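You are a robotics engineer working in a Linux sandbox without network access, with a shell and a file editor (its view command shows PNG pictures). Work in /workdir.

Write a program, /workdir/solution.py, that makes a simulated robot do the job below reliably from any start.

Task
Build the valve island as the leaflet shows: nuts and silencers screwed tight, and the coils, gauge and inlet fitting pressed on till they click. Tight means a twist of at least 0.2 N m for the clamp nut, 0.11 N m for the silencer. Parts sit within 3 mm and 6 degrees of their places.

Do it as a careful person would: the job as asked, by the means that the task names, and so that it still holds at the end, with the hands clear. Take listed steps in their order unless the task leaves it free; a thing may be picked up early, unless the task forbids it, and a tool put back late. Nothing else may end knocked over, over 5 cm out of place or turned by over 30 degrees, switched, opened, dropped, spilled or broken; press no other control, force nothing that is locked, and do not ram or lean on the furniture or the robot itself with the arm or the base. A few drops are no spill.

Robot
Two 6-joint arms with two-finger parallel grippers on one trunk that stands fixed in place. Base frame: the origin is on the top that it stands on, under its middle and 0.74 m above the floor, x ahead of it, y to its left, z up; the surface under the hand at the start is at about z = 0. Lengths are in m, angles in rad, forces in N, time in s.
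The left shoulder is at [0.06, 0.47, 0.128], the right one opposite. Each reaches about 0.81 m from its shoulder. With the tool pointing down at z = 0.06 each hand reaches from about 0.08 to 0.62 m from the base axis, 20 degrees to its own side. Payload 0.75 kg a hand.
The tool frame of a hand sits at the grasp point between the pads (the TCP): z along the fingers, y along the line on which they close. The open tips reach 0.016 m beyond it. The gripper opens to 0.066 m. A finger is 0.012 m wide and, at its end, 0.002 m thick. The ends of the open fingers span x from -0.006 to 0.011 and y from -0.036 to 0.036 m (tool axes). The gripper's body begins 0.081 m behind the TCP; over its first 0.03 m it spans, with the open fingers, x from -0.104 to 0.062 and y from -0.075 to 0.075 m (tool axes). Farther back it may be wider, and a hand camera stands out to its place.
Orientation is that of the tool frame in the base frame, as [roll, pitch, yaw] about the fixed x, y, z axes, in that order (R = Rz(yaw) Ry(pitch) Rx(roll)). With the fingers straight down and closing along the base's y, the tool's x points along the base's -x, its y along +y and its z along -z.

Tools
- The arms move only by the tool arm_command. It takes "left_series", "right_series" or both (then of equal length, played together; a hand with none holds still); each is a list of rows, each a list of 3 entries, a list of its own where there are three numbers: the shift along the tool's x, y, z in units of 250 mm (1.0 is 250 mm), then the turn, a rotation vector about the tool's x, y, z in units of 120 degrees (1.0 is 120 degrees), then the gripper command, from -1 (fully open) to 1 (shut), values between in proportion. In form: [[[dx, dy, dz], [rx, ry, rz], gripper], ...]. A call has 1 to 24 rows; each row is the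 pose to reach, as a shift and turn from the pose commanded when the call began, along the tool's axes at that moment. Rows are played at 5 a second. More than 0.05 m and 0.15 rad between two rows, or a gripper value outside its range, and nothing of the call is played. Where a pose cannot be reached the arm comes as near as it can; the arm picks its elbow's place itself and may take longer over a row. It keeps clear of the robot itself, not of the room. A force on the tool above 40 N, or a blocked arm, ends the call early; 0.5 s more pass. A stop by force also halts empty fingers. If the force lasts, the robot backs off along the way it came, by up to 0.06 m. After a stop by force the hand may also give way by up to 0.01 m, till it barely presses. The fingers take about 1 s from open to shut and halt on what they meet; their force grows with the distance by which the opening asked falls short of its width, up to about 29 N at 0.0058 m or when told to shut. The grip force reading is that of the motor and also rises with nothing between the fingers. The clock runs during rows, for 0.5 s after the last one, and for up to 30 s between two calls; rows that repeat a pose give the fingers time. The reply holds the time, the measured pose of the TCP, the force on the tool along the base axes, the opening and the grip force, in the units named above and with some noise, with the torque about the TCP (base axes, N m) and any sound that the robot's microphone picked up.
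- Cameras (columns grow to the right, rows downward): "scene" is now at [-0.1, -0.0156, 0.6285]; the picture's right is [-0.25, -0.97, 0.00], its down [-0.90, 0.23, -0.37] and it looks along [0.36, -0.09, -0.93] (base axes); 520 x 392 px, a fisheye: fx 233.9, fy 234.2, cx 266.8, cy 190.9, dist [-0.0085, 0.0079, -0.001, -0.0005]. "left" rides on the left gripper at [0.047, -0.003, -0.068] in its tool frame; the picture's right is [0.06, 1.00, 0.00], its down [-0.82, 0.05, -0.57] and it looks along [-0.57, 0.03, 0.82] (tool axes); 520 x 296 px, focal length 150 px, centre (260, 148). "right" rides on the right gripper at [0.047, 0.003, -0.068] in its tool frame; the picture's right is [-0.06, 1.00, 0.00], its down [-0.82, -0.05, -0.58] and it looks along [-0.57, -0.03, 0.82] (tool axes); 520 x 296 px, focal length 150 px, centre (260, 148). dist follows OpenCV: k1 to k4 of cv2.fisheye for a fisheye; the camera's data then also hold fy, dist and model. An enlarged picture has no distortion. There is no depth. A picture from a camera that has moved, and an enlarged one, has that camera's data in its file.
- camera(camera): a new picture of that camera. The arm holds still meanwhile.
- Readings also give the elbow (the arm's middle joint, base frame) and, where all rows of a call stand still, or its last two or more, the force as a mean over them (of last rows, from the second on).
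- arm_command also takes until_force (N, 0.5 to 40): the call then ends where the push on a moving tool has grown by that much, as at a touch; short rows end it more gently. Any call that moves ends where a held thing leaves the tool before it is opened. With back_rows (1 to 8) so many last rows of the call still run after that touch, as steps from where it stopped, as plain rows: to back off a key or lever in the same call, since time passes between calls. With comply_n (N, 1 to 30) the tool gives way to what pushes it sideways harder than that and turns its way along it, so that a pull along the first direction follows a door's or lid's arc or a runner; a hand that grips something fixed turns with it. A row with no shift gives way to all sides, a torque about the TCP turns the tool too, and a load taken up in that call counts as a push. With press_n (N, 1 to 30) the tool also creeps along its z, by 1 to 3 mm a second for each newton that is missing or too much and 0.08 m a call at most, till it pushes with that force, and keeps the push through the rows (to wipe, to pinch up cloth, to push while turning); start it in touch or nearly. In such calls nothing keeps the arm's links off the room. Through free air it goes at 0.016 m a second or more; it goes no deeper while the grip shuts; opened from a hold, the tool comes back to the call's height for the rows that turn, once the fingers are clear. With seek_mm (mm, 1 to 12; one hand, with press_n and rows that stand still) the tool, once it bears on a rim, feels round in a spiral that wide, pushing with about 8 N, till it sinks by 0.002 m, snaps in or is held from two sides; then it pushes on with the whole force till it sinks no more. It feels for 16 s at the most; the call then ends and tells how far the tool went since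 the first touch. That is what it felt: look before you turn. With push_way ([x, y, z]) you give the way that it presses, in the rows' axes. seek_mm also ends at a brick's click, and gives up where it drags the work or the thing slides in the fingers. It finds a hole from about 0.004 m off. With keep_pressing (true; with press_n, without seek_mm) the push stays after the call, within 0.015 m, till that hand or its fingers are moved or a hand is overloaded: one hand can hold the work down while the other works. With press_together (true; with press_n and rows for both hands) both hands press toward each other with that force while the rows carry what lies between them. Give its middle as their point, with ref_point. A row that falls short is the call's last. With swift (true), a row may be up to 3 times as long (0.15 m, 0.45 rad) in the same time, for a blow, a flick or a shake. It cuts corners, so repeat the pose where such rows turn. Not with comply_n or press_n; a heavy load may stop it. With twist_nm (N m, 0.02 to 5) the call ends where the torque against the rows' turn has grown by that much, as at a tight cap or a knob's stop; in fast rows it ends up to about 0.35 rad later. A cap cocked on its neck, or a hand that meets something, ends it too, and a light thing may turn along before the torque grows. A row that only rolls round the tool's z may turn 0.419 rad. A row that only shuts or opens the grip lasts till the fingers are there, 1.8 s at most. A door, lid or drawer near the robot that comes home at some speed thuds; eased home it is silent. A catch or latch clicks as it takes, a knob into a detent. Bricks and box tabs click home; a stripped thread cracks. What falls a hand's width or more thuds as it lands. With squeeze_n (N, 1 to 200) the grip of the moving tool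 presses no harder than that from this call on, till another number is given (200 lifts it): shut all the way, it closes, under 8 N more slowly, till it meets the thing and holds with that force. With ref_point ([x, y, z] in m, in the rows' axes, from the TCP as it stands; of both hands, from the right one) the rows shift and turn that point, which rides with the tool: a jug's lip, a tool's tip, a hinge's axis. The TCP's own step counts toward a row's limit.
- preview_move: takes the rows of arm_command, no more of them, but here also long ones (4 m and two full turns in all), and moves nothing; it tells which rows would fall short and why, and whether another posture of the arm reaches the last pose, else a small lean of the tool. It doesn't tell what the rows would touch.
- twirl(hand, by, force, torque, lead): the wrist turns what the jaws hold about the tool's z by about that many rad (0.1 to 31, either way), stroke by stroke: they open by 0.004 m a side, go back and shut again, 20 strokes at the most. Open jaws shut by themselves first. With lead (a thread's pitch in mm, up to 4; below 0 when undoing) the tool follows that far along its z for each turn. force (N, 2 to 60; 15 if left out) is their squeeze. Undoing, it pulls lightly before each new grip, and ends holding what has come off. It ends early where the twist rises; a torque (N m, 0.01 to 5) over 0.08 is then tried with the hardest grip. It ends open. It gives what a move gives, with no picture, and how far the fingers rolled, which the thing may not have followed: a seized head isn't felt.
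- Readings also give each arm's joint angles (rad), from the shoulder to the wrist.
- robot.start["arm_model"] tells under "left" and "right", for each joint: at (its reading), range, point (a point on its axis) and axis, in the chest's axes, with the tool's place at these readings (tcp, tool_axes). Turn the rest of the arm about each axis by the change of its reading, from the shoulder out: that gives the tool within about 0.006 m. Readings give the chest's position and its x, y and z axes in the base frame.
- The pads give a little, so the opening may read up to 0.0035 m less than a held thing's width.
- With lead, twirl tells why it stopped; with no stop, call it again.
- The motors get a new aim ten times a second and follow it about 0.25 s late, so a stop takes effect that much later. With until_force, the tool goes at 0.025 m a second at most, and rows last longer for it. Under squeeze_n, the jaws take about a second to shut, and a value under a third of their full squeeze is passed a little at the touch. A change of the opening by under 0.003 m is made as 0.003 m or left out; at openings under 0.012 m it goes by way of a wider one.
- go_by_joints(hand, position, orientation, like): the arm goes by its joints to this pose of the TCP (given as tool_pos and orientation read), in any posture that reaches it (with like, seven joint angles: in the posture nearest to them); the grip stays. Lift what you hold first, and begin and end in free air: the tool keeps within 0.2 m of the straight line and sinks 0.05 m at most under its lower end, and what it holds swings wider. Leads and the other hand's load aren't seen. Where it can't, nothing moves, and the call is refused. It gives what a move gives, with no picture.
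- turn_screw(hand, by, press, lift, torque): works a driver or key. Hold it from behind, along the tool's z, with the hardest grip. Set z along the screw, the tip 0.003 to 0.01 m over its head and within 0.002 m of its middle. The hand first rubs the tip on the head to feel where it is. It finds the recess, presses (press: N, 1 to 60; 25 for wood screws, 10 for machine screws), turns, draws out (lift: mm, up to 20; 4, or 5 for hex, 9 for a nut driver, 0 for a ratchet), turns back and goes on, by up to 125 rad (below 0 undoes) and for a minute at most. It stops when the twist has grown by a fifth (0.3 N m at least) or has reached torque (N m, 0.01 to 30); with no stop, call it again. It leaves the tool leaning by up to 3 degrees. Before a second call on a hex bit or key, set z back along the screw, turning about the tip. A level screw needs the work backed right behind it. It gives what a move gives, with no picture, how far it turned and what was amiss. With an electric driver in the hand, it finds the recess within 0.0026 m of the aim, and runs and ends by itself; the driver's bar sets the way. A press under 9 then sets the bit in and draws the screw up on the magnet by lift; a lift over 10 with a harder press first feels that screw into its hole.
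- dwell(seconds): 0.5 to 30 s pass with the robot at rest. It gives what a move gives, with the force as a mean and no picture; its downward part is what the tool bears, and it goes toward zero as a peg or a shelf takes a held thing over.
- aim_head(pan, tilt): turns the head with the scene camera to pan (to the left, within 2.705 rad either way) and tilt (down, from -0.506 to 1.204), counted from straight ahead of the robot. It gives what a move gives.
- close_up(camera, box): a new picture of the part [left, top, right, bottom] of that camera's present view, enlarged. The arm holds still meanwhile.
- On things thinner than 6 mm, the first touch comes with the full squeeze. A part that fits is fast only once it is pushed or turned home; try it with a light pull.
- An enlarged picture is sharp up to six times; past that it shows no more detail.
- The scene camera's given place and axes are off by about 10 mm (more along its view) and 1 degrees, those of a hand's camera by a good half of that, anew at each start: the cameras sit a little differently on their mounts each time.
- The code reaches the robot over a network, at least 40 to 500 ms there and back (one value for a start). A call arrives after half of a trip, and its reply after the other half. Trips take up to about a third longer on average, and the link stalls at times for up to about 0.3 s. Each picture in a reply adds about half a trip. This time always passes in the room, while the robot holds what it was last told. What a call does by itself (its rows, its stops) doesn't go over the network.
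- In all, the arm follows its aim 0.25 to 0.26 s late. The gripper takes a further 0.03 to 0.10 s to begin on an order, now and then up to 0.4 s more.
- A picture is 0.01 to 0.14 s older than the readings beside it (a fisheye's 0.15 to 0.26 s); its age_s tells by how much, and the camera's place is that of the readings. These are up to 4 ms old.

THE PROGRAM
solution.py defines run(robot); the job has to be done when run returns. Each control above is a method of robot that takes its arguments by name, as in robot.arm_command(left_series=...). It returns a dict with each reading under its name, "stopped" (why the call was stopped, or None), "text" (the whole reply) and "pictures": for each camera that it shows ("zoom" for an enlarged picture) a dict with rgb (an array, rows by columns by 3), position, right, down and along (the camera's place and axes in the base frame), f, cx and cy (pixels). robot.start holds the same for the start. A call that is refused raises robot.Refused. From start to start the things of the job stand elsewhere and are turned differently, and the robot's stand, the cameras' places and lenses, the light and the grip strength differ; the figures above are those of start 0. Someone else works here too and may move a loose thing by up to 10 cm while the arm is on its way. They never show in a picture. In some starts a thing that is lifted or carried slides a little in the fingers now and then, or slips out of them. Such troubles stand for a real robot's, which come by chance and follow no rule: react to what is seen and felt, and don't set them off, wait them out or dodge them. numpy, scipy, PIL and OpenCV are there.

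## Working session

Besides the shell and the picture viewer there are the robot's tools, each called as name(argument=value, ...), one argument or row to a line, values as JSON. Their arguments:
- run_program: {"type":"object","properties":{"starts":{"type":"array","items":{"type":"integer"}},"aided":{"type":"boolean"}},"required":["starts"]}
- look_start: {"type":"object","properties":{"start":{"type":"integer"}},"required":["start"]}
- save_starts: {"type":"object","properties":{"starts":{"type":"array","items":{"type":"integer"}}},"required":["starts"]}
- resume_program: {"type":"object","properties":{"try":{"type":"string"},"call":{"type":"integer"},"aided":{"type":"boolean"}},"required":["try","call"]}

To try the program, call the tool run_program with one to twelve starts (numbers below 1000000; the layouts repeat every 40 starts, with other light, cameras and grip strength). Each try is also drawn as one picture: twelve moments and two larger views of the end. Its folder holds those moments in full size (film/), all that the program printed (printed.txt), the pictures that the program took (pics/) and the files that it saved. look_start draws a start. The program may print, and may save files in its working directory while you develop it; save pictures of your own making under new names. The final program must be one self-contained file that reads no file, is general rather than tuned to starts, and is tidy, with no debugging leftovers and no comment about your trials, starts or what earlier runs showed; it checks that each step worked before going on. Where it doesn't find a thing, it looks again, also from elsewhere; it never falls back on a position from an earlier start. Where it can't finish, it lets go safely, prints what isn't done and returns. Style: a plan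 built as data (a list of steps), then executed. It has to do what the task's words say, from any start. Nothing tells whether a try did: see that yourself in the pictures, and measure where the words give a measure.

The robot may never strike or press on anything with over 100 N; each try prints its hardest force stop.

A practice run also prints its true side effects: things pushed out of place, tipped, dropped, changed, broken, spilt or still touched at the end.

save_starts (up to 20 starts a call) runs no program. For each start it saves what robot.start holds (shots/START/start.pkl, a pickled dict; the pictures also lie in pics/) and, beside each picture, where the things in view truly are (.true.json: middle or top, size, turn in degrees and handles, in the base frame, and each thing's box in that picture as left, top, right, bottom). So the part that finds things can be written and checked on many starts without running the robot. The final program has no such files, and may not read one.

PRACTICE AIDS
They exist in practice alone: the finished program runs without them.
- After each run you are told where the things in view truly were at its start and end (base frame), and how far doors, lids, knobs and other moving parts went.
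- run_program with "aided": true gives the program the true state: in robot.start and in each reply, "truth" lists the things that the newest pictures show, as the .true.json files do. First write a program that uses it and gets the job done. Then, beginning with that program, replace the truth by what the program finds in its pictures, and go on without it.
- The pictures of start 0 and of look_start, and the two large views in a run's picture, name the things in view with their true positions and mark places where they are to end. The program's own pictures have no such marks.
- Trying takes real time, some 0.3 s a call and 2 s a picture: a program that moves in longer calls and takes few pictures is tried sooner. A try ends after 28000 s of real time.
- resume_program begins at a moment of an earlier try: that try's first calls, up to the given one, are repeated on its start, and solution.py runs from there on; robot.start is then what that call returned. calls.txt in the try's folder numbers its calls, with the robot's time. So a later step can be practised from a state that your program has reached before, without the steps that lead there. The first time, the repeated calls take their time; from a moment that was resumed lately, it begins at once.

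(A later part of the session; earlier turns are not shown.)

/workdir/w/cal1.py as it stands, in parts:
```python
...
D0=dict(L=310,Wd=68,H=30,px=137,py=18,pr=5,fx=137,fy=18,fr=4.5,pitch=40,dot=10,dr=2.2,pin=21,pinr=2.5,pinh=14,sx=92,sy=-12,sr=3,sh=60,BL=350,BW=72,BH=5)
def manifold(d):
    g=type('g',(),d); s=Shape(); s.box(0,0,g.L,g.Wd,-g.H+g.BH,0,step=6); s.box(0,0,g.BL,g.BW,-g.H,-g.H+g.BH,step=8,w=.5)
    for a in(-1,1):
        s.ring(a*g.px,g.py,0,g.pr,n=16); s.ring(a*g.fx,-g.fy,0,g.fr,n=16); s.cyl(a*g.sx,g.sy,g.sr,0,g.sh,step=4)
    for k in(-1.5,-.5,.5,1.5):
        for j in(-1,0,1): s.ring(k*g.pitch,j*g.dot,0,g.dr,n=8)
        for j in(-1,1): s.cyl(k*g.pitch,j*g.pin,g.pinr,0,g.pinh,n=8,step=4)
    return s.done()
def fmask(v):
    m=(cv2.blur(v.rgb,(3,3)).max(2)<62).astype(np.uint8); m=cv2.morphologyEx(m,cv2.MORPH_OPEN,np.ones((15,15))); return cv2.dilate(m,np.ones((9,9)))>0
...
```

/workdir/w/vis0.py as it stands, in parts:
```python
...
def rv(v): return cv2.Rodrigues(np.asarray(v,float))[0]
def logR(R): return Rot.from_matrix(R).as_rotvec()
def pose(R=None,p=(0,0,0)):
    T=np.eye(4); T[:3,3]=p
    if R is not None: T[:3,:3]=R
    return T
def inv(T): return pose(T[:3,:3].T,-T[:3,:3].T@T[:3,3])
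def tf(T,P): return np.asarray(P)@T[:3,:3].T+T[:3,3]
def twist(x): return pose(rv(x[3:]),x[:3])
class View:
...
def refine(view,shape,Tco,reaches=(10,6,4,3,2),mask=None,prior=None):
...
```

```bash
cd /workdir; cat > w/kin0.py <<'EOF'
from vis0 import *
class Kin:
    def __init__(s,start,h):
        m=start['arm_model'][h]; k=[0,1,3,4,5,6]; c=np.array(start['chest position'])
        s.at=np.array(m['at'])[k]; s.ax=np.array(m['axis'])[k]; s.ax/=np.linalg.norm(s.ax,axis=1)[:,None]; s.pt=np.array(m['point'])[k]+c; s.rng=np.array(m['range'])[k]
        R=np.array(m['tool_axes']).T; u,_,v=np.linalg.svd(R); s.T0=pose(u@v,np.array(m['tcp'])+c)
    def fk(s,q,full=False):
        T=np.eye(4); A=[];P=[]
        for a,p,d in zip(s.ax,s.pt,q-s.at):
            A.append(T[:3,:3]@a); P.append(tf(T,p)); R=rv(a*d); T=T@pose(R,p-R@p)
        T=T@s.T0
        if not full: return T
        A,P=np.array(A),np.array(P); return T,np.vstack([np.cross(A,T[:3,3]-P).T,A.T]),A,P
    def ik(s,T,q):
        for _ in range(8):
            F,J,_,_=s.fk(q,True); q=q+np.linalg.solve(J.T@J+1e-8*np.eye(6),J.T@err(T,F))
        return q
def err(T,F): return np.r_[T[:3,3]-F[:3,3],logR(T[:3,:3]@F[:3,:3].T)]
def readT(r,h): return pose(Rot.from_euler('xyz',r[h+'_orientation']).as_matrix(),r[h+'_tool_pos'])
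def readq(r,h): return np.array(r[h+'_joint angles'])[[0,1,3,4,5,6]]
EOF
cat > w/cal3.py <<'EOF'
import sys; sys.path.insert(0,'w')
from cal1 import *; from kin0 import *; from ba import ba
from scipy.optimize import least_squares
st=pickle.load(open('shots/1/start.pkl','rb'))
D=dict(D0,L=310.7,Wd=69.3,px=137.2,py=17.6,pr=5.2,fx=137.5,fy=19.1,fr=4,dr=2.35,pinr=2.85,pinh=16.3,sy=-14,sr=2.65,BL=347,BW=69.3,BH=4)
L=pickle.load(open('w/L1.pkl','rb')); sh=manifold(D)
Tm0=pose(rv([0,0,-np.pi/2]),[0.248,-0.03,0.03])
for h in('right','left'):
    K=Kin(st,h); E=[(a,b) for a,b in zip(L[::2],L[1::2]) if a['cam']==h]
    print('fk err',np.abs([err(K.fk(readq(a['read'],h)),readT(a['read'],h)) for a,b in E]).max(0)*1000)
    Tc=inv(readT(E[0][0]['read'],h))@View(E[0][0]['pic']).T; print(Tc*1000)
    print('cam err',np.abs([err(readT(a['read'],h)@Tc,View(a['pic']).T) for a,b in E]).max(0)*1000)
    G=[]
    for a,b in E:
        vs=[View(e['pic']) for e in(a,b)]; g=dict(views=[(v,fmask(v)) for v in vs],tag=a['tag'],q=readq(a['read'],h),Tr=readT(a['read'],h),F=a['read'][h+'_ft_force']+a['read'][h+'_wrist_torque'])
        g['T'],g['s'],n=refine(vs[0],sh,a['Tco'],(4,3,2),g['views'][0][1]); G.append(g)
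    def pred(x,g): return inv(K.fk(g['q']+x[:6])@inv(K.fk(g['q']))@g['Tr']@Tc@twist(x[6:12]))@Tm0@twist(x[12:18])
    def res(x,GG): return np.concatenate([err(inv(pred(x,g)),inv(g['T']))*[1e3,1e3,1e3,150,150,150] for g in GG]+[x/np.array([.05]*6+[.005]*3+[.01]*3+[.02,.02,.003,1e-4,1e-4,.02])])
    for it in range(3):
        x=least_squares(res,np.zeros(18),args=([g for g in G if g['s']>.62],),loss='soft_l1').x
        for g in G:
            T,s,n=refine(g['views'][0][0],sh,pred(x,g),mask=g['views'][0][1])
            if s>g['s']: g['T'],g['s']=T,s
    ba(manifold,D,[],G,reaches=(3,2,1.5)); x=least_squares(res,np.zeros(18),args=(G,),loss='soft_l1').x
    print(np.degrees(x[:6]),x[6:9]*1e3,np.degrees(x[9:12]),x[12:15]*1e3,np.degrees(x[15:]))
    for g in G:
        e=err(Tm0@twist(x[12:])@inv(g['T'])@inv(Tc@twist(x[6:12])),Tm0@twist(x[12:])@inv(pred(x,g))@inv(Tc@twist(x[6:12]))); J=K.fk(g['q'],True)[1]
        print(g['tag'],round(g['s'],2),e[:3]*1e3,np.degrees(e[3:]),'dq',np.degrees(np.linalg.solve(J,e)),'tau',J.T@g['F'])
    pickle.dump([{k:v for k,v in g.items()} for g in G],open(f'w/G_{h}.pkl','wb'))
EOF
python3 w/cal3.py
```

```text
fk err [0.45 0.77 0.92 2.04 1.61 2.16]
[[ -61.19 -815.83 -575.04   46.62]
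 [ 998.13  -49.6   -35.85    2.24]
 [   0.72 -576.15  817.34  -67.93]
 [   0.      0.      0.   1000.  ]]
cam err [0.84 1.59 0.36 3.42 2.36 2.55]
inl 0.849 
[-0.66 -0.13 -0.32  2.87  0.6  -1.  ] [-3.12  5.54  3.68] [0.05 0.25 0.16] [16.14 -0.52  2.23] [ 0.   -0.    0.23]
right0 0.88 [ 0.09  0.13 -0.17] [-0.04  0.05 -0.04] dq [-0.02  0.08 -0.1   0.03  0.07  0.02] tau [0.21 0.06 1.78 0.1  1.6  0.  ]
right1 0.86 [ 0.08  0.15 -0.1 ] [-0.04  0.19 -0.02] dq [-0.07  0.12 -0.18  0.17  0.17 -0.08] tau [ 0.16 -0.85 -0.7   0.14 -0.05  0.01]
right2 0.8 [ 0.04 -0.46 -0.46] [-0.12  0.18  0.16] dq [-0.09  0.08 -0.03  0.13  0.14 -0.3 ] tau [ 0.42  1.15 -0.14  0.25 -0.58  0.  ]
right3 0.86 [-0.43  0.52  0.21] [-0.08 -0.16 -0.01] dq [ 0.12  0.71 -1.45 -0.18  0.76  0.09] tau [-0.44  0.53  1.11 -0.21  1.42 -0.01]
right4 0.88 [-0.24 -0.19  0.3 ] [ 0.01  0.09 -0.  ] dq [-0.02 -0.05  0.03  0.09  0.05 -0.03] tau [-0.23 -0.41 -2.64 -0.03 -1.9   0.01]
right5 0.92 [-0.05  0.23  0.44] [-0.1   0.05 -0.08] dq [ 0.01  0.12 -0.28  0.02  0.28  0.08] tau [ 0.12  1.25  1.88 -0.04  0.86 -0.04]
right6 0.93 [-0.24 -0.04  0.5 ] [ 0.04 -0.17 -0.01] dq [ 0.09 -0.11  0.08 -0.15 -0.07  0.13] tau [-0.22 -0.12 -2.55 -0.05 -1.91  0.01]
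right7 0.92 [ 0.64 -0.02  0.11] [0.2  0.55 0.06] dq [-0.32  0.02 -0.06  0.6   0.02 -0.49] tau [ 0.14 -0.16 -2.49 -0.02 -1.83 -0.01]
right8 0.85 [-0.01  0.28  0.43] [ 0.    0.02 -0.01] dq [ 0.    0.04 -0.14  0.02  0.11  0.01] tau [-0.21  0.08 -1.28 -0.06 -0.98  0.03]
right9 0.85 [ 0.33  0.05 -0.  ] [ 0.11  0.11 -0.02] dq [-0.09 -0.    0.01  0.14 -0.06 -0.1 ] tau [-0.23  0.78  2.33 -0.06  1.43  0.  ]
right10 0.88 [-0.04 -0.16  0.2 ] [ 0.09 -0.09  0.03] dq [ 0.02 -0.12  0.15 -0.05 -0.15 -0.01] tau [ 0.35  0.04 -2.55  0.11 -1.89 -0.03]
right11 0.9 [-0.45 -0.02  0.03] [ 0.02 -0.2   0.06] dq [ 0.13 -0.1   0.15 -0.18 -0.14  0.11] tau [ 0.04 -0.01 -2.19 -0.01 -1.55 -0.02]
right12 0.9 [-0.01 -0.15 -0.02] [ 0.13  0.04 -0.01] dq [-0.04 -0.11  0.21  0.07 -0.15 -0.13] tau [ 0.64  0.64  2.41 -0.43  1.88  0.05]
right13 0.72 [ 0.35  0.36 -0.64] [-0.01 -0.63 -0.16] dq [ 0.22  0.15  0.06 -0.68 -0.05  0.62] tau [ 0.38  0.16 -1.97 -0.16 -1.48 -0.01]
right14 0.88 [ 0.13 -0.3  -0.54] [ 0.08  0.02 -0.06] dq [-0.05 -0.21  0.47  0.06 -0.32  0.02] tau [-0.21  1.12  2.63 -0.13  2.07  0.04]
right15 0.87 [-0.08 -0.01 -0.27] [0.01 0.02 0.03] dq [ 0.   -0.01  0.07  0.02 -0.06 -0.03] tau [-0.3  -0.27 -1.19 -0.15 -0.81  0.  ]
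fk err [0.81 0.52 0.82 2.27 1.85 2.37]
[[  60.25 -815.96 -574.95   46.54]
 [ 998.18   49.74   34.02   -3.02]
 [   0.84 -575.96  817.48  -68.67]
 [   0.      0.      0.   1000.  ]]
cam err [1.01 1.82 4.2  7.82 5.34 3.05]
inl 0.711 
[-0.64 -1.02  1.53  2.56 -3.75  3.68] [-0.6  2.6  0.8] [-0.24 -0.02 -0.11] [20.22 11.23  1.84] [ 0.    0.   -0.23]
left0 0.7 [-0.81  0.38 -0.23] [-0.13 -0.19  0.09] dq [ 0.12 -0.38  0.71 -0.13 -0.52  0.2 ] tau [-0.1   1.55  2.94  0.    2.   -0.03]
left1 0.72 [-0.56  0.21 -0.1 ] [-0.12 -0.02  0.04] dq [ 0.04 -0.2   0.37  0.03 -0.28  0.08] tau [ 0.35 -1.06 -1.27  0.11 -0.54  0.05]
left2 0.76 [ 0.65 -0.77  0.47] [0.03 0.1  0.16] dq [-0.07  0.22 -0.46  0.08  0.31  0.08] tau [-0.1   0.65  2.32 -0.02  1.5   0.  ]
left3 0.28 [ 7.53 -6.76 -1.44] [2.38 2.81 0.49] dq [ -1.12  44.46 -88.48   1.92  47.19  -0.19] tau [ 0.52 -0.15  0.41  0.18  0.86 -0.04]
left4 0.78 [-0.4   0.39  0.21] [-0.16 -0.11 -0.13] dq [ 0.05 -0.31  0.5  -0.05 -0.38 -0.07] tau [ 0.4   0.64 -1.04  0.22 -1.24  0.04]
left5 0.88 [-1.5   0.56 -0.36] [-0.02 -0.24 -0.11] dq [ 0.21 -0.4   0.77 -0.22 -0.47  0.1 ] tau [-0.25  0.93  2.46 -0.1   1.9  -0.  ]
left6 0.9 [-0.5  -0.47  0.31] [ 0.2  -0.02  0.03] dq [ 0.1   0.22 -0.45 -0.07  0.41  0.14] tau [-0.07 -0.13 -2.93 -0.05 -2.5  -0.01]
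left7 0.91 [-0.02 -0.23  0.43] [ 0.15  0.38 -0.04] dq [-0.12  0.25 -0.51  0.33  0.51 -0.19] tau [-0.14 -0.25 -2.83 -0.01 -2.31  0.03]
left8 0.71 [-0.62 -0.08 -0.41] [-0.02 -0.07 -0.13] dq [ 0.09 -0.05  0.16 -0.06 -0.15 -0.03] tau [ 0.11  0.46 -0.16  0.07 -0.31  0.01]
left9 0.67 [-0.98  0.2  -0.06] [-0.08 -0.35  0.07] dq [ 0.21 -0.32  0.57 -0.3  -0.45  0.28] tau [-0.06 -0.25  1.03 -0.03  1.12 -0.06]
left10 0.94 [ 0.09 -0.63  0.91] [-0.03  0.04  0.02] dq [-0.    0.1  -0.34  0.05  0.23  0.01] tau [-0.11 -0.49 -2.9  -0.05 -2.12 -0.02]
left11 0.94 [ 0.   -0.76  1.17] [-0.07 -0.01 -0.04] dq [ 0.02  0.06 -0.33  0.02  0.2  -0.02] tau [ 0.26 -0.57 -2.84  0.06 -1.97 -0.02]
left12 0.85 [ 0.33  3.16 -1.09] [ 0.01 -0.12 -0.38] dq [-0.12 -1.07  2.18 -0.47 -0.72 -1.13] tau [ 1.42  1.37  2.35 -0.17  2.1   0.05]
left13 0.75 [ 0.44  0.31 -1.76] [-0.32 -0.44  0.12] dq [ 0.09 -0.19  0.77 -0.48 -0.77  0.65] tau [ 0.86 -0.03 -2.76 -0.11 -2.22  0.02]
left14 0.88 [ 3.58 -4.69 17.59] [-3.31  0.15 -0.14] dq [ -0.69   8.83 -21.19   1.29   9.3   -0.49] tau [0.53 0.29 0.3  0.16 0.28 0.01]
left15 0.68 [ 2.35  3.34 -5.17] [ 0.83  2.58 -0.12] dq [-1.18  0.98 -0.72  2.12  1.44 -1.19] tau [ 0.06  0.6   2.39 -0.01  2.12 -0.  ]
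```

```bash
cd /workdir; (cat w/vis0.py; tail -n +2 w/kin0.py) > solution.py; cat >> solution.py <<'EOF'
import pickle
np.set_printoptions(precision=1,suppress=True,linewidth=170)
def down(yaw,tilt=0.0): return rv([0,0,yaw])@rv([0,-tilt,0])@np.diag([-1.,1,-1])
def run(robot):
    h='right'; K=Kin(robot.start,h); S=dict(r=robot.start,C=readT(robot.start,h)); log=[]
    def go(T,hold=0,tag='',n=None):
        C=S['C']; D=inv(C)@T; d=D[:3,3]; w=logR(D[:3,:3]); n=n or max(1,int(np.ceil(max(np.linalg.norm(d)/.04,np.linalg.norm(w)/.13))))
        rows=[[list(d*(i+1)/n/.25),list(w*(i+1)/n/(2*np.pi/3)),-1] for i in range(n)]; rows+=[rows[-1]]*hold
        r=robot.arm_command(right_series=rows); S['C']=T; rep(r,tag)
    def rep(r,tag):
        S['r']=r; M=readT(r,h); q=K.ik(M,readq(r,h)); qc=K.ik(S['C'],q)
        log.append((tag,r['clock'],S['C'],M,q,qc,r[h+'_ft_force'],r[h+'_wrist_torque']))
        print(f"{tag:8s}",r['clock'],'p',M[:3,3]*1e3,'e',err(M,S['C'])[:3]*1e3,'lag',(qc-q)*1e3,'F',r[h+'_ft_force'],r['stopped'] or '')
    def sh(d): return pose(None,np.array(d)*1e-3)@S['C']
    go(pose(down(0),[.25,-.05,.16]),0,'go')
    for t in(.5,1,3): rep(robot.dwell(seconds=t),'dwell')
    for d,n in(((0,0,-3),8),((0,0,3),10),((0,0,-20),1),((1.5,0,0),6),((-1.5,0,0),8),((0,1.5,0),6),((0,-1.5,0),8)):
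        for i in range(n): go(sh(d),0,str(d))
        rep(robot.dwell(seconds=1),'dwell')
    for a in(.004,)*5+(-.004,)*7:
        go(S['C']@twist([0,0,0,0,0,a]),0,'roll')
    for a in(.01,)*4+(-.01,)*5:
        go(S['C']@twist([0,0,0,a,a,0]),0,'tilt')
    pickle.dump(log,open('log.pkl','wb'))
EOF
```

```text
(no output)
```

run_program(
  starts=[1],
)

```text
start 1: the program ran to its end; ended at 79 s after 79 calls; force stops 0; side effects: none; picture: runs/005_start1/film.png
truly, at the start (base frame, m): clamp bar middle [0.39, 0.14, 0.005], turned 77.0 degrees; seal plate middle [0.23, 0.337, 0.017], turned -90.0 degrees; blue valve middle [0.325, -0.067, 0.028], turned -30.0 degrees; seal plate middle [0.23, 0.289, 0.017], turned -90.0 degrees; red valve middle [0.154, -0.073, 0.028], turned -45.0 degrees; seal plate middle [0.23, 0.241, 0.017], turned -90.0 degrees; blue valve middle [0.08, 0.034, 0.028], turned 14.0 degrees; seal plate middle [0.23, 0.193, 0.017], turned -90.0 degrees; silver valve middle [0.153, 0.179, 0.028], turned -74.0 degrees; solenoid coil middle [0.418, -0.118, 0.013], turned 100.0 degrees; solenoid coil middle [0.302, -0.436, 0.013], turned 135.0 degrees; solenoid coil middle [0.482, -0.181, 0.013], turned 37.0 degrees; solenoid coil middle [0.463, -0.467, 0.013], turned 23.0 degrees; clamp nut middle [0.365, -0.001, 0.008], turned 85.0 degrees; clamp nut middle [0.143, 0.044, 0.008], turned 115.0 degrees; silencer middle [0.204, -0.519, 0.009], turned 178.0 degrees
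truly, at the end (base frame, m): clamp bar middle [0.39, 0.14, 0.005], turned 77.0 degrees; seal plate middle [0.23, 0.337, 0.017], turned -90.0 degrees; blue valve middle [0.325, -0.067, 0.028], turned -30.0 degrees; seal plate middle [0.23, 0.289, 0.017], turned -90.0 degrees; red valve middle [0.154, -0.073, 0.028], turned -45.0 degrees; seal plate middle [0.23, 0.241, 0.017], turned -90.0 degrees; blue valve middle [0.08, 0.034, 0.028], turned 14.0 degrees; seal plate middle [0.23, 0.193, 0.017], turned -90.0 degrees; silver valve middle [0.153, 0.179, 0.028], turned -74.0 degrees; solenoid coil middle [0.418, -0.118, 0.013], turned 100.0 degrees; solenoid coil middle [0.302, -0.436, 0.013], turned 135.0 degrees; solenoid coil middle [0.482, -0.181, 0.013], turned 37.0 degrees; solenoid coil middle [0.463, -0.467, 0.013], turned 23.0 degrees; clamp nut middle [0.365, -0.001, 0.008], turned 85.0 degrees; clamp nut middle [0.143, 0.044, 0.008], turned 115.0 degrees; silencer middle [0.204, -0.519, 0.009], turned 178.0 degrees
.6] lag [ -3.9 -25.3   6.6   4.7  -4.   -1. ] F [3.7, 8.0, 0.6] 
roll     61.9 p [246.7 -51.7 136.5] e [-0.3  1.3 -9.5] lag [ -3.4 -23.6   4.4   3.9  -1.6   3.6] F [3.3, 7.0, 0.1] 
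roll     62.7 p [247.4 -52.  136.7] e [ 0.4  1.  -9.3] lag [ -3.3 -24.    5.6   7.4  -3.1   2. ] F [2.4, 4.1, -1.6] 
roll     63.6 p [247.3 -52.3 137.1] e [ 0.3  0.7 -8.9] lag [ -2.5 -20.1   1.    5.7   1.3   3.1] F [4.1, 8.2, -0.8] 
roll     64.4 p [246.8 -52.8 137.1] e [-0.2  0.2 -8.9] lag [ -3.7 -20.3   1.3   7.2  -2.5   2.6] F [-0.3, 0.7, -1.2] 
roll     65.3 p [246.8 -52.8 137.3] e [-0.2  0.2 -8.7] lag [ -3.5 -19.6   0.8   6.8  -1.9   6.9] F [1.1, 1.2, -2.3] 
roll     66.2 p [246.8 -52.8 137.5] e [-0.2  0.2 -8.5] lag [ -3.5 -19.5   1.3   6.8  -2.5   2.9] F [-0.7, 1.6, -1.0] 
roll     67.0 p [246.9 -52.9 137.9] e [-0.1  0.1 -8.1] lag [ -3.3 -19.1   2.    6.8  -3.6  -0.9] F [0.7, 0.8, -2.2] 
roll     67.9 p [247.4 -53.2 138.1] e [ 0.4 -0.2 -7.9] lag [ -3.  -18.8   2.3   9.1  -4.2  -4.9] F [0.8, 2.0, -0.8] 
roll     68.7 p [246.8 -52.9 138.2] e [-0.2  0.1 -7.8] lag [ -3.  -18.3   2.    5.7  -3.6   0.6] F [1.6, 3.7, -0.9] 
roll     69.6 p [247.1 -52.4 138.3] e [ 0.1  0.6 -7.7] lag [ -2.7 -18.1   2.    5.4  -0.7  -3.9] F [2.1, 6.9, 1.3] 
roll     70.4 p [247.1 -52.5 138.3] e [ 0.1  0.5 -7.7] lag [ -2.6 -17.8   1.5   5.4  -0.6  -7.8] F [2.7, 5.6, 0.2] 
roll     71.3 p [247.5 -52.8 138.2] e [ 0.5  0.2 -7.8] lag [ -2.7 -18.1   1.6   8.2  -1.3  -5.4] F [1.0, 2.5, -0.8] 
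tilt     72.2 p [246.3 -54.  140.3] e [-0.7 -1.  -5.7] lag [-3.7 -8.5 -6.2  7.4  1.  -6. ] F [-1.3, -3.7, -2.5] 
tilt     73.1 p [246.1 -54.6 143.1] e [-0.9 -1.6 -2.9] lag [ -4.1   1.9 -12.8   8.6   6.5  -4.3] F [-3.1, -5.4, -2.0] 
tilt     74.0 p [246.3 -54.3 145.2] e [-0.7 -1.3 -0.8] lag [-5.7  3.9 -8.8 12.6  3.6 -6.1] F [-3.0, -5.6, -2.4] 
tilt     74.9 p [246.6 -54.7 144.3] e [-0.4 -1.7 -1.7] lag [-1.5  2.6 -9.9  5.2  3.5  1.5] F [-3.8, -6.3, -1.5] 
tilt     75.7 p [248.4 -52.5 144.7] e [ 1.4  0.5 -1.3] lag [ 0.2 -8.1  8.2  4.9 -5.3  4.8] F [2.0, 2.6, 2.2] 
tilt     76.6 p [248.8 -52.6 140.9] e [ 1.8  0.4 -5.1] lag [  2.  -17.2   9.4   2.8  -7.2   6.7] F [3.3, 6.4, 1.4] 
tilt     77.4 p [249.7 -52.9 136.6] e [ 2.7  0.1 -9.4] lag [  3.3 -26.3   8.9   4.7  -6.6   5.5] F [4.5, 8.7, 1.1] 
tilt     78.3 p [249.2 -52.3 136.7] e [ 2.2  0.7 -9.3] lag [  2.5 -24.8   6.9   2.8  -2.4   4.7] F [4.9, 8.9, 0.2] 
tilt     79.2 p [248.8 -52.9 137. ] e [ 1.8  0.1 -9. ] lag [  1.6 -26.2  10.    4.3 -10.    3.5] F [3.5, 7.6, 0.6]
```

```bash
cd /workdir; cat runs/005*/printed.txt | sed 's/  */ /g'
```

```text
go 2.4 p [248.3 -52.7 158.5] e [-1.7 -2.7 -1.5] lag [-2. 1.7 -7.8 2.5 -6.7 3.3] F [-2.9, -5.4, -0.1] 
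dwell 3.5 p [248.5 -51.7 158.6] e [-1.5 -1.7 -1.4] lag [-2.6 -0.2 -4.4 2.6 -5.9 0.8] F [-2.4, -5.8, -1.0] 
dwell 5.2 p [248.6 -51.4 158.8] e [-1.4 -1.4 -1.2] lag [-2.6 -1.3 -2.1 2.6 -7.1 0.7] F [-2.2, -5.9, -1.8] 
dwell 8.8 p [249. -50.8 158.6] e [-1. -0.8 -1.4] lag [-2.8 -2. -1.6 3.6 -4.2 0.5] F [-2.9, -3.5, -2.0] 
(0, 0, -3) 9.7 p [249.5 -50.1 158.6] e [-0.5 -0.1 1.6] lag [-2. 1.2 3.5 2.5 -5.3 1.4] F [-1.0, -1.5, 1.4] 
(0, 0, -3) 10.5 p [250.2 -48.7 156.8] e [0.2 1.3 2.8] lag [-1.7 -1.6 11.8 2.1 -7.5 1.7] F [0.0, 1.4, 2.1] 
(0, 0, -3) 11.4 p [249.9 -49. 153.6] e [-0.1 1. 2.6] lag [-2. -0.1 8.9 2.1 -6.1 1.4] F [1.0, 0.7, 2.3] 
(0, 0, -3) 12.3 p [249.9 -49.1 150.9] e [-0.1 0.9 2.9] lag [-1.9 0.4 9. 2.1 -6.8 1.4] F [1.1, 1.5, 2.2] 
(0, 0, -3) 13.2 p [250.2 -48.9 148.1] e [0.2 1.1 3.1] lag [-2.3 0.1 10.2 3.9 -6.8 0.8] F [1.1, 1.1, 2.5] 
(0, 0, -3) 14.1 p [250.2 -48.8 144.9] e [0.2 1.2 2.9] lag [-2. 1.1 8. 3.1 -3.8 1.2] F [0.1, 0.4, 2.3] 
(0, 0, -3) 14.9 p [250. -49.2 142.6] e [0. 0.8 3.6] lag [-2.4 1.9 9.2 3.9 -7.6 0.6] F [0.7, 0.4, 2.8] 
(0, 0, -3) 15.8 p [250.3 -48.9 140.2] e [0.3 1.1 4.2] lag [-1.7 2.2 10.8 3.1 -7.6 1.4] F [0.6, 0.3, 1.8] 
dwell 17.4 p [250.1 -49.4 138.3] e [0.1 0.6 2.3] lag [-1.2 1.2 6. 2.1 -4.4 2. ] F [-0.1, 2.0, 2.5] 
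(0, 0, 3) 18.3 p [249.7 -50.3 138.3] e [-0.3 -0.3 -0.7] lag [-1.8 -0.7 -1.3 3.4 -0.5 1.3] F [-2.7, -4.3, -0.8] 
(0, 0, 3) 19.2 p [249.2 -51. 139.5] e [-0.8 -1. -2.5] lag [-2.2 -2.5 -4.6 3.6 -0.8 0.8] F [-2.9, -5.5, -2.2] 
(0, 0, 3) 20.1 p [249.2 -51.6 140.4] e [-0.8 -1.6 -4.6] lag [ -1.3 -3.5 -10.1 2.6 3.1 2. ] F [-2.3, -4.0, -1.9] 
(0, 0, 3) 20.9 p [249.4 -51. 143.8] e [-0.6 -1. -4.2] lag [-1.8 -6.7 -3.8 3.4 -1.8 1.4] F [-2.4, -3.7, -2.0] 
(0, 0, 3) 21.8 p [249.1 -51.5 145.1] e [-0.9 -1.5 -5.9] lag [-1.7 -7.9 -7.7 2.8 -0.3 1.6] F [-3.4, -4.0, -2.5] 
(0, 0, 3) 22.6 p [249.6 -50.7 147.9] e [-0.4 -0.7 -6.1] lag [-2. -9.9 -5.2 4.2 1. 1.1] F [-2.1, -3.9, -1.5] 
(0, 0, 3) 23.5 p [249.2 -51.2 150.3] e [-0.8 -1.2 -6.7] lag [-1.7 -9. -8.6 2.8 1.8 1.6] F [-1.0, -3.2, -2.6] 
(0, 0, 3) 24.3 p [249.2 -51.1 152.8] e [-0.8 -1.1 -7.2] lag [ -2.2 -10.7 -7.7 3.7 0.7 1.1] F [-0.8, -3.0, -2.3] 
(0, 0, 3) 25.2 p [249.4 -50.8 155.7] e [-0.6 -0.8 -7.3] lag [ -2.1 -11.8 -6.3 3.7 0.4 1.2] F [-2.2, -3.2, -2.6] 
(0, 0, 3) 26.1 p [249.6 -50.4 158.6] e [-0.4 -0.4 -7.4] lag [ -2. -13.3 -4.3 3.7 -0.1 1.3] F [-1.5, -2.5, -3.3] 
dwell 27.7 p [249.8 -50.3 159.1] e [-0.2 -0.3 -6.9] lag [ -1.4 -12.4 -4. 2.8 0.5 2. ] F [-1.2, -3.1, -2.3] 
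(0, 0, -20) 28.6 p [250.1 -49.6 146.5] e [0.1 0.4 0.5] lag [-2. -4.2 8.3 4.2 -8.3 1.1] F [0.7, 3.6, 1.7] 
dwell 30.2 p [250.2 -49.7 145.8] e [ 0.2 0.3 -0.2] lag [-1.7 -4.4 6.1 4.2 -6. 1.4] F [0.9, 2.3, 2.8] 
(1.5, 0, 0) 31.1 p [250.2 -49.8 145.5] e [-1.3 0.2 -0.5] lag [-4.5 -2. 1.4 4.2 -3.7 -1.5] F [0.9, 3.6, 1.9] 
(1.5, 0, 0) 31.9 p [251.6 -50.2 145.4] e [-1.4 -0.2 -0.6] lag [-4.4 -0.6 -1.1 4.2 -2.5 -1.3] F [-1.6, -4.3, -1.8] 
(1.5, 0, 0) 32.8 p [253.3 -51. 145.4] e [-1.2 -1. -0.6] lag [-3.3 1.7 -4.7 4.2 -1.2 -0.2] F [-1.7, -4.8, -1.4] 
(1.5, 0, 0) 33.7 p [254.3 -51.3 144.9] e [-1.7 -1.3 -1.1] lag [-4.3 1.9 -6.7 5.1 -1.2 -1.4] F [-2.9, -6.3, -1.1] 
(1.5, 0, 0) 34.5 p [255.5 -51.4 145. ] e [-2. -1.4 -1. ] lag [-4.4 4.1 -9.7 4.2 1.4 -2.4] F [-3.1, -6.3, -1.7] 
(1.5, 0, 0) 35.4 p [256.9 -51. 145.1] e [-2.1 -1. -0.9] lag [-5. 3. -7.8 4.2 0.5 -2.9] F [-3.4, -7.1, -1.9] 
dwell 37.0 p [257.1 -50.8 145.2] e [-1.9 -0.8 -0.8] lag [-4.8 2.1 -6. 4.2 -0.3 -2.7] F [-3.3, -6.1, -1.6] 
(-1.5, 0, 0) 37.9 p [257.2 -50.7 145.2] e [-0.3 -0.7 -0.8] lag [-1.8 -0.7 -1.7 4.2 -1.9 0.3] F [-1.5, -3.4, -0.3] 
(-1.5, 0, 0) 38.8 p [257.2 -50.7 145.2] e [ 1.2 -0.7 -0.8] lag [ 1.2 -2.9 1.9 4.2 -3.2 3.2] F [-1.2, -2.4, -0.4] 
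(-1.5, 0, 0) 39.6 p [257.1 -50.6 145.1] e [ 2.6 -0.6 -0.9] lag [ 3.8 -5.4 5.4 4.2 -4.2 5.9] F [0.2, -0.7, 0.2] 
(-1.5, 0, 0) 40.5 p [255.6 -50. 145. ] e [ 2.6 0. -1. ] lag [ 3.3 -7.4 8.2 4.2 -5. 4.3] F [1.7, 0.7, 1.9] 
(-1.5, 0, 0) 41.4 p [253.7 -50.5 143.8] e [ 2.2 -0.5 -2.2] lag [ 3.2 -8.3 5.5 3.6 -5. 4.3] F [1.3, 5.2, 3.0] 
(-1.5, 0, 0) 42.2 p [252.6 -49.7 143.5] e [ 2.6 0.3 -2.5] lag [ 3.3 -11.6 9.6 3.6 -5.8 6.4] F [2.9, 4.6, 1.3] 
(-1.5, 0, 0) 43.1 p [250.4 -49.8 141.7] e [ 1.9 0.2 -4.3] lag [ 2.1 -14.3 7.8 3.4 -5.7 3.2] F [1.7, 3.1, 1.7] 
(-1.5, 0, 0) 43.9 p [249.2 -49.6 141.2] e [ 2.2 0.4 -4.8] lag [ 1.8 -16.7 9.7 5.1 -6.7 2.7] F [2.0, 5.9, 1.1] 
dwell 45.6 p [248.7 -50.2 140.7] e [ 1.7 -0.2 -5.3] lag [ 1.4 -14.3 4.3 5.1 -3.7 2.2] F [2.2, 4.9, 0.8] 
(0, 1.5, 0) 46.5 p [248.2 -49.8 140.5] e [ 1.2 -1.3 -5.5] lag [ 1.3 -10.1 -2.9 5.1 -0.7 2.2] F [-0.5, -0.7, -0.9] 
(0, 1.5, 0) 47.3 p [248.2 -49.7 140.7] e [ 1.2 -2.7 -5.3] lag [ 2.6 -5.4 -9.5 5.1 1.2 3.4] F [-1.7, -4.3, -3.0] 
(0, 1.5, 0) 48.2 p [248. -48.2 142.8] e [ 1. -2.7 -3.2] lag [ 2.8 0.2 -11.1 3.5 3.1 3.9] F [-2.0, -5.4, -2.1] 
(0, 1.5, 0) 49.0 p [248.4 -46.1 144.6] e [ 1.4 -2.1 -1.4] lag [ 2.8 1.1 -6.5 4.1 1. 3.9] F [-3.2, -7.4, -1.8] 
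(0, 1.5, 0) 49.9 p [248.1 -44.7 144.7] e [ 1.1 -2.2 -1.3] lag [ 2. 0.6 -5.4 4.9 -1.4 2.9] F [-3.2, -7.3, -2.1] 
(0, 1.5, 0) 50.8 p [248.2 -43.4 144.6] e [ 1.2 -2.4 -1.4] lag [ 2.3 1.1 -6.5 4.9 -0.8 5.3] F [-2.0, -6.7, -1.7] 
dwell 52.5 p [248.2 -43.2 144.7] e [ 1.2 -2.2 -1.3] lag [ 2.5 1.8 -7.3 4.1 1.1 5.6] F [-2.7, -6.2, -1.4] 
(0, -1.5, 0) 53.3 p [248.2 -43.1 144.7] e [ 1.2 -0.6 -1.3] lag [ 1.1 -3.5 1.1 4.1 -1.9 4.2] F [0.3, -1.8, -0.5] 
(0, -1.5, 0) 54.1 p [248.2 -43.2 144.7] e [ 1.2 0.8 -1.3] lag [-0.3 -8.8 9.3 4.5 -5.8 2.8] F [0.6, 2.5, 1.2] 
(0, -1.5, 0) 55.0 p [247.3 -44.6 141.9] e [ 0.3 0.9 -4.1] lag [ -2.4 -13.7 7.5 5.1 -5.4 0.5] F [2.7, 5.9, 1.2] 
(0, -1.5, 0) 55.9 p [247. -45.6 140.1] e [ 0. 1.4 -5.9] lag [ -3.2 -18.3 8.7 4.5 -5.4 -0.2] F [2.4, 6.7, 1.4] 
(0, -1.5, 0) 56.8 p [246.8 -46.7 138.7] e [-0.2 1.8 -7.3] lag [ -4. -22.3 10.1 4.8 -6. -1.1] F [3.0, 7.9, 1.2] 
(0, -1.5, 0) 57.6 p [246.7 -48.6 136.3] e [-0.3 1.4 -9.7] lag [ -3.8 -25.3 6.6 4.7 -4. -0.9] F [2.6, 7.6, 0.8] 
(0, -1.5, 0) 58.5 p [246.8 -49.3 136.4] e [-0.2 2.2 -9.6] lag [ -4.4 -28. 11. 4.7 -5.7 -1.4] F [4.2, 8.5, 1.3] 
(0, -1.5, 0) 59.3 p [246.7 -51.4 136.3] e [-0.3 1.6 -9.7] lag [ -4.1 -26. 7.4 4.7 -4.1 -1.1] F [3.9, 9.1, 1.3] 
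dwell 61.0 p [246.7 -51.6 136.4] e [-0.3 1.4 -9.6] lag [ -3.9 -25.3 6.6 4.7 -4. -1. ] F [3.7, 8.0, 0.6] 
roll 61.9 p [246.7 -51.7 136.5] e [-0.3 1.3 -9.5] lag [ -3.4 -23.6 4.4 3.9 -1.6 3.6] F [3.3, 7.0, 0.1] 
roll 62.7 p [247.4 -52. 136.7] e [ 0.4 1. -9.3] lag [ -3.3 -24. 5.6 7.4 -3.1 2. ] F [2.4, 4.1, -1.6] 
roll 63.6 p [247.3 -52.3 137.1] e [ 0.3 0.7 -8.9] lag [ -2.5 -20.1 1. 5.7 1.3 3.1] F [4.1, 8.2, -0.8] 
roll 64.4 p [246.8 -52.8 137.1] e [-0.2 0.2 -8.9] lag [ -3.7 -20.3 1.3 7.2 -2.5 2.6] F [-0.3, 0.7, -1.2] 
roll 65.3 p [246.8 -52.8 137.3] e [-0.2 0.2 -8.7] lag [ -3.5 -19.6 0.8 6.8 -1.9 6.9] F [1.1, 1.2, -2.3] 
roll 66.2 p [246.8 -52.8 137.5] e [-0.2 0.2 -8.5] lag [ -3.5 -19.5 1.3 6.8 -2.5 2.9] F [-0.7, 1.6, -1.0] 
roll 67.0 p [246.9 -52.9 137.9] e [-0.1 0.1 -8.1] lag [ -3.3 -19.1 2. 6.8 -3.6 -0.9] F [0.7, 0.8, -2.2] 
roll 67.9 p [247.4 -53.2 138.1] e [ 0.4 -0.2 -7.9] lag [ -3. -18.8 2.3 9.1 -4.2 -4.9] F [0.8, 2.0, -0.8] 
roll 68.7 p [246.8 -52.9 138.2] e [-0.2 0.1 -7.8] lag [ -3. -18.3 2. 5.7 -3.6 0.6] F [1.6, 3.7, -0.9] 
roll 69.6 p [247.1 -52.4 138.3] e [ 0.1 0.6 -7.7] lag [ -2.7 -18.1 2. 5.4 -0.7 -3.9] F [2.1, 6.9, 1.3] 
roll 70.4 p [247.1 -52.5 138.3] e [ 0.1 0.5 -7.7] lag [ -2.6 -17.8 1.5 5.4 -0.6 -7.8] F [2.7, 5.6, 0.2] 
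roll 71.3 p [247.5 -52.8 138.2] e [ 0.5 0.2 -7.8] lag [ -2.7 -18.1 1.6 8.2 -1.3 -5.4] F [1.0, 2.5, -0.8] 
tilt 72.2 p [246.3 -54. 140.3] e [-0.7 -1. -5.7] lag [-3.7 -8.5 -6.2 7.4 1. -6. ] F [-1.3, -3.7, -2.5] 
tilt 73.1 p [246.1 -54.6 143.1] e [-0.9 -1.6 -2.9] lag [ -4.1 1.9 -12.8 8.6 6.5 -4.3] F [-3.1, -5.4, -2.0] 
tilt 74.0 p [246.3 -54.3 145.2] e [-0.7 -1.3 -0.8] lag [-5.7 3.9 -8.8 12.6 3.6 -6.1] F [-3.0, -5.6, -2.4] 
tilt 74.9 p [246.6 -54.7 144.3] e [-0.4 -1.7 -1.7] lag [-1.5 2.6 -9.9 5.2 3.5 1.5] F [-3.8, -6.3, -1.5] 
tilt 75.7 p [248.4 -52.5 144.7] e [ 1.4 0.5 -1.3] lag [ 0.2 -8.1 8.2 4.9 -5.3 4.8] F [2.0, 2.6, 2.2] 
tilt 76.6 p [248.8 -52.6 140.9] e [ 1.8 0.4 -5.1] lag [ 2. -17.2 9.4 2.8 -7.2 6.7] F [3.3, 6.4, 1.4] 
tilt 77.4 p [249.7 -52.9 136.6] e [ 2.7 0.1 -9.4] lag [ 3.3 -26.3 8.9 4.7 -6.6 5.5] F [4.5, 8.7, 1.1] 
tilt 78.3 p [249.2 -52.3 136.7] e [ 2.2 0.7 -9.3] lag [ 2.5 -24.8 6.9 2.8 -2.4 4.7] F [4.9, 8.9, 0.2] 
tilt 79.2 p [248.8 -52.9 137. ] e [ 1.8 0.1 -9. ] lag [ 1.6 -26.2 10. 4.3 -10. 3.5] F [3.5, 7.6, 0.6] 
```

```bash
cd /workdir; cat > w/t2.py <<'EOF'
import sys; sys.path.insert(0,'w')
from kin0 import *; import pickle,glob
np.set_printoptions(precision=2,suppress=True,linewidth=150)
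L=pickle.load(open(glob.glob('runs/005*/log.pkl')[0],'rb')); K=Kin(pickle.load(open('shots/1/start.pkl','rb')),'right')
lag=np.array([l[5]-l[4] for l in L]); W=np.array([l[6]+l[7] for l in L]); tau=np.array([K.fk(l[4],True)[1].T@w for l,w in zip(L,W)])
A=np.c_[lag,np.ones(len(L))]
print('tau');x=np.linalg.lstsq(A,tau,rcond=None)[0]; print(x.T,(A@x-tau).std(0),tau.std(0))
print('W');x=np.linalg.lstsq(A,W,rcond=None)[0]; print(x.T,(A@x-W).std(0),W.std(0))
print(K.fk(L[0][4],True)[1], L[0][4])
EOF
python3 w/t2.py
```

```text
tau
[[ -22.84   -1.63   -9.34   -6.56   -8.31   -7.21   -0.  ]
 [ -25.53  -28.21 -101.58   36.04  -26.92   28.05   -0.34]
 [ -39.95   55.94 -213.78   63.24 -110.27   57.94    0.02]
 [  -7.19   -0.72   -3.6   -16.76   -3.33   -5.77    0.08]
 [ -12.78   58.13 -111.55   16.81  -84.24   20.45    0.25]
 [  -0.06    0.01    0.15   -5.13    0.77   -3.12    0.03]] [0.24 0.29 0.52 0.1  0.28 0.02] [0.25 0.64 1.59 0.11 0.99 0.02]
W
[[  94.76 -117.27  267.46  -48.61  159.05  -52.1    -0.43]
 [  71.71 -269.48  546.09 -183.2   315.78 -174.74   -0.73]
 [  80.02   55.25  269.11 -119.13   54.1   -99.06    0.87]
 [  -5.72    0.38   -8.43   13.4    12.19   13.57   -0.04]
 [   5.52   -0.26    4.52  -17.85   -5.45   -7.25    0.09]
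 [  -0.1     0.05   -0.2     5.46   -0.74    3.26   -0.03]] [0.8  1.55 0.74 0.08 0.04 0.02] [2.35 4.95 1.74 0.12 0.07 0.02]
[[-0.42  0.01 -0.09 -0.18 -0.08  0.  ]
 [ 0.19  0.03 -0.21  0.08 -0.18 -0.  ]
 [ 0.   -0.46 -0.3  -0.    0.    0.  ]
 [ 0.   -0.91 -0.91  0.41 -0.91 -0.  ]
 [ 0.    0.41  0.41  0.91  0.41 -0.01]
 [ 1.    0.   -0.   -0.1  -0.   -1.  ]] [ 1.15  0.36  1.31 -0.    1.49  1.14]
```

```bash
cd /workdir; (cat w/vis0.py; tail -n +2 w/kin0.py) > solution.py; cat >> solution.py <<'EOF'
import pickle
def down(yaw,tilt=0.0): return rv([0,0,yaw])@rv([0,-tilt,0])@np.diag([-1.,1,-1])
def fproj(p,P):
    R=np.array([p['right'],p['down'],p['along']]); q=(P-p['position'])@R.T
    r=np.hypot(q[...,0],q[...,1]); th=np.arctan2(r,q[...,2]); k=p['dist']
    td=th*(1+k[0]*th**2+k[1]*th**4+k[2]*th**6+k[3]*th**8)
    return np.stack([p['cx']+p['f']*td*q[...,0]/r,p['cy']+p['fy']*td*q[...,1]/r],-1)
def run(robot):
    ser={}
    for h,y in(('left',.47),('right',-.47)):
        D=inv(readT(robot.start,h))@pose(down(0),[.28,y,.34]); d=D[:3,3]; w=logR(D[:3,:3]); n=12
        ser[h+'_series']=[[list(d*(i+1)/n/.25),list(w*(i+1)/n/(2*np.pi/3)),-1] for i in range(n)]
    robot.arm_command(**ser)
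    r=robot.aim_head(pan=0,tilt=1.1); print(r['head pan, tilt'],list(r['pictures']))
    p=robot.camera(camera='scene')['pictures']['scene']; log=[dict(tag='scene',pic=p)]
    for x0,x1 in((-.02,.34),(.32,.70)):
        for y in(-.57,-.19,.19,.57):
            u=fproj(p,np.array([[x,y+d,0] for x in(x0,(x0+x1)/2,x1) for d in(-.2,0,.2)]))
            z=robot.close_up(camera='scene',box=[float(a) for a in np.r_[u.min(0),u.max(0)]])['pictures']['zoom']
            log.append(dict(tag=f'z{len(log)}',pic=z)); print(z['f'],z['cx'],z['cy'])
    pickle.dump(log,open('log.pkl','wb'))
EOF
```

```text
(no output)
```

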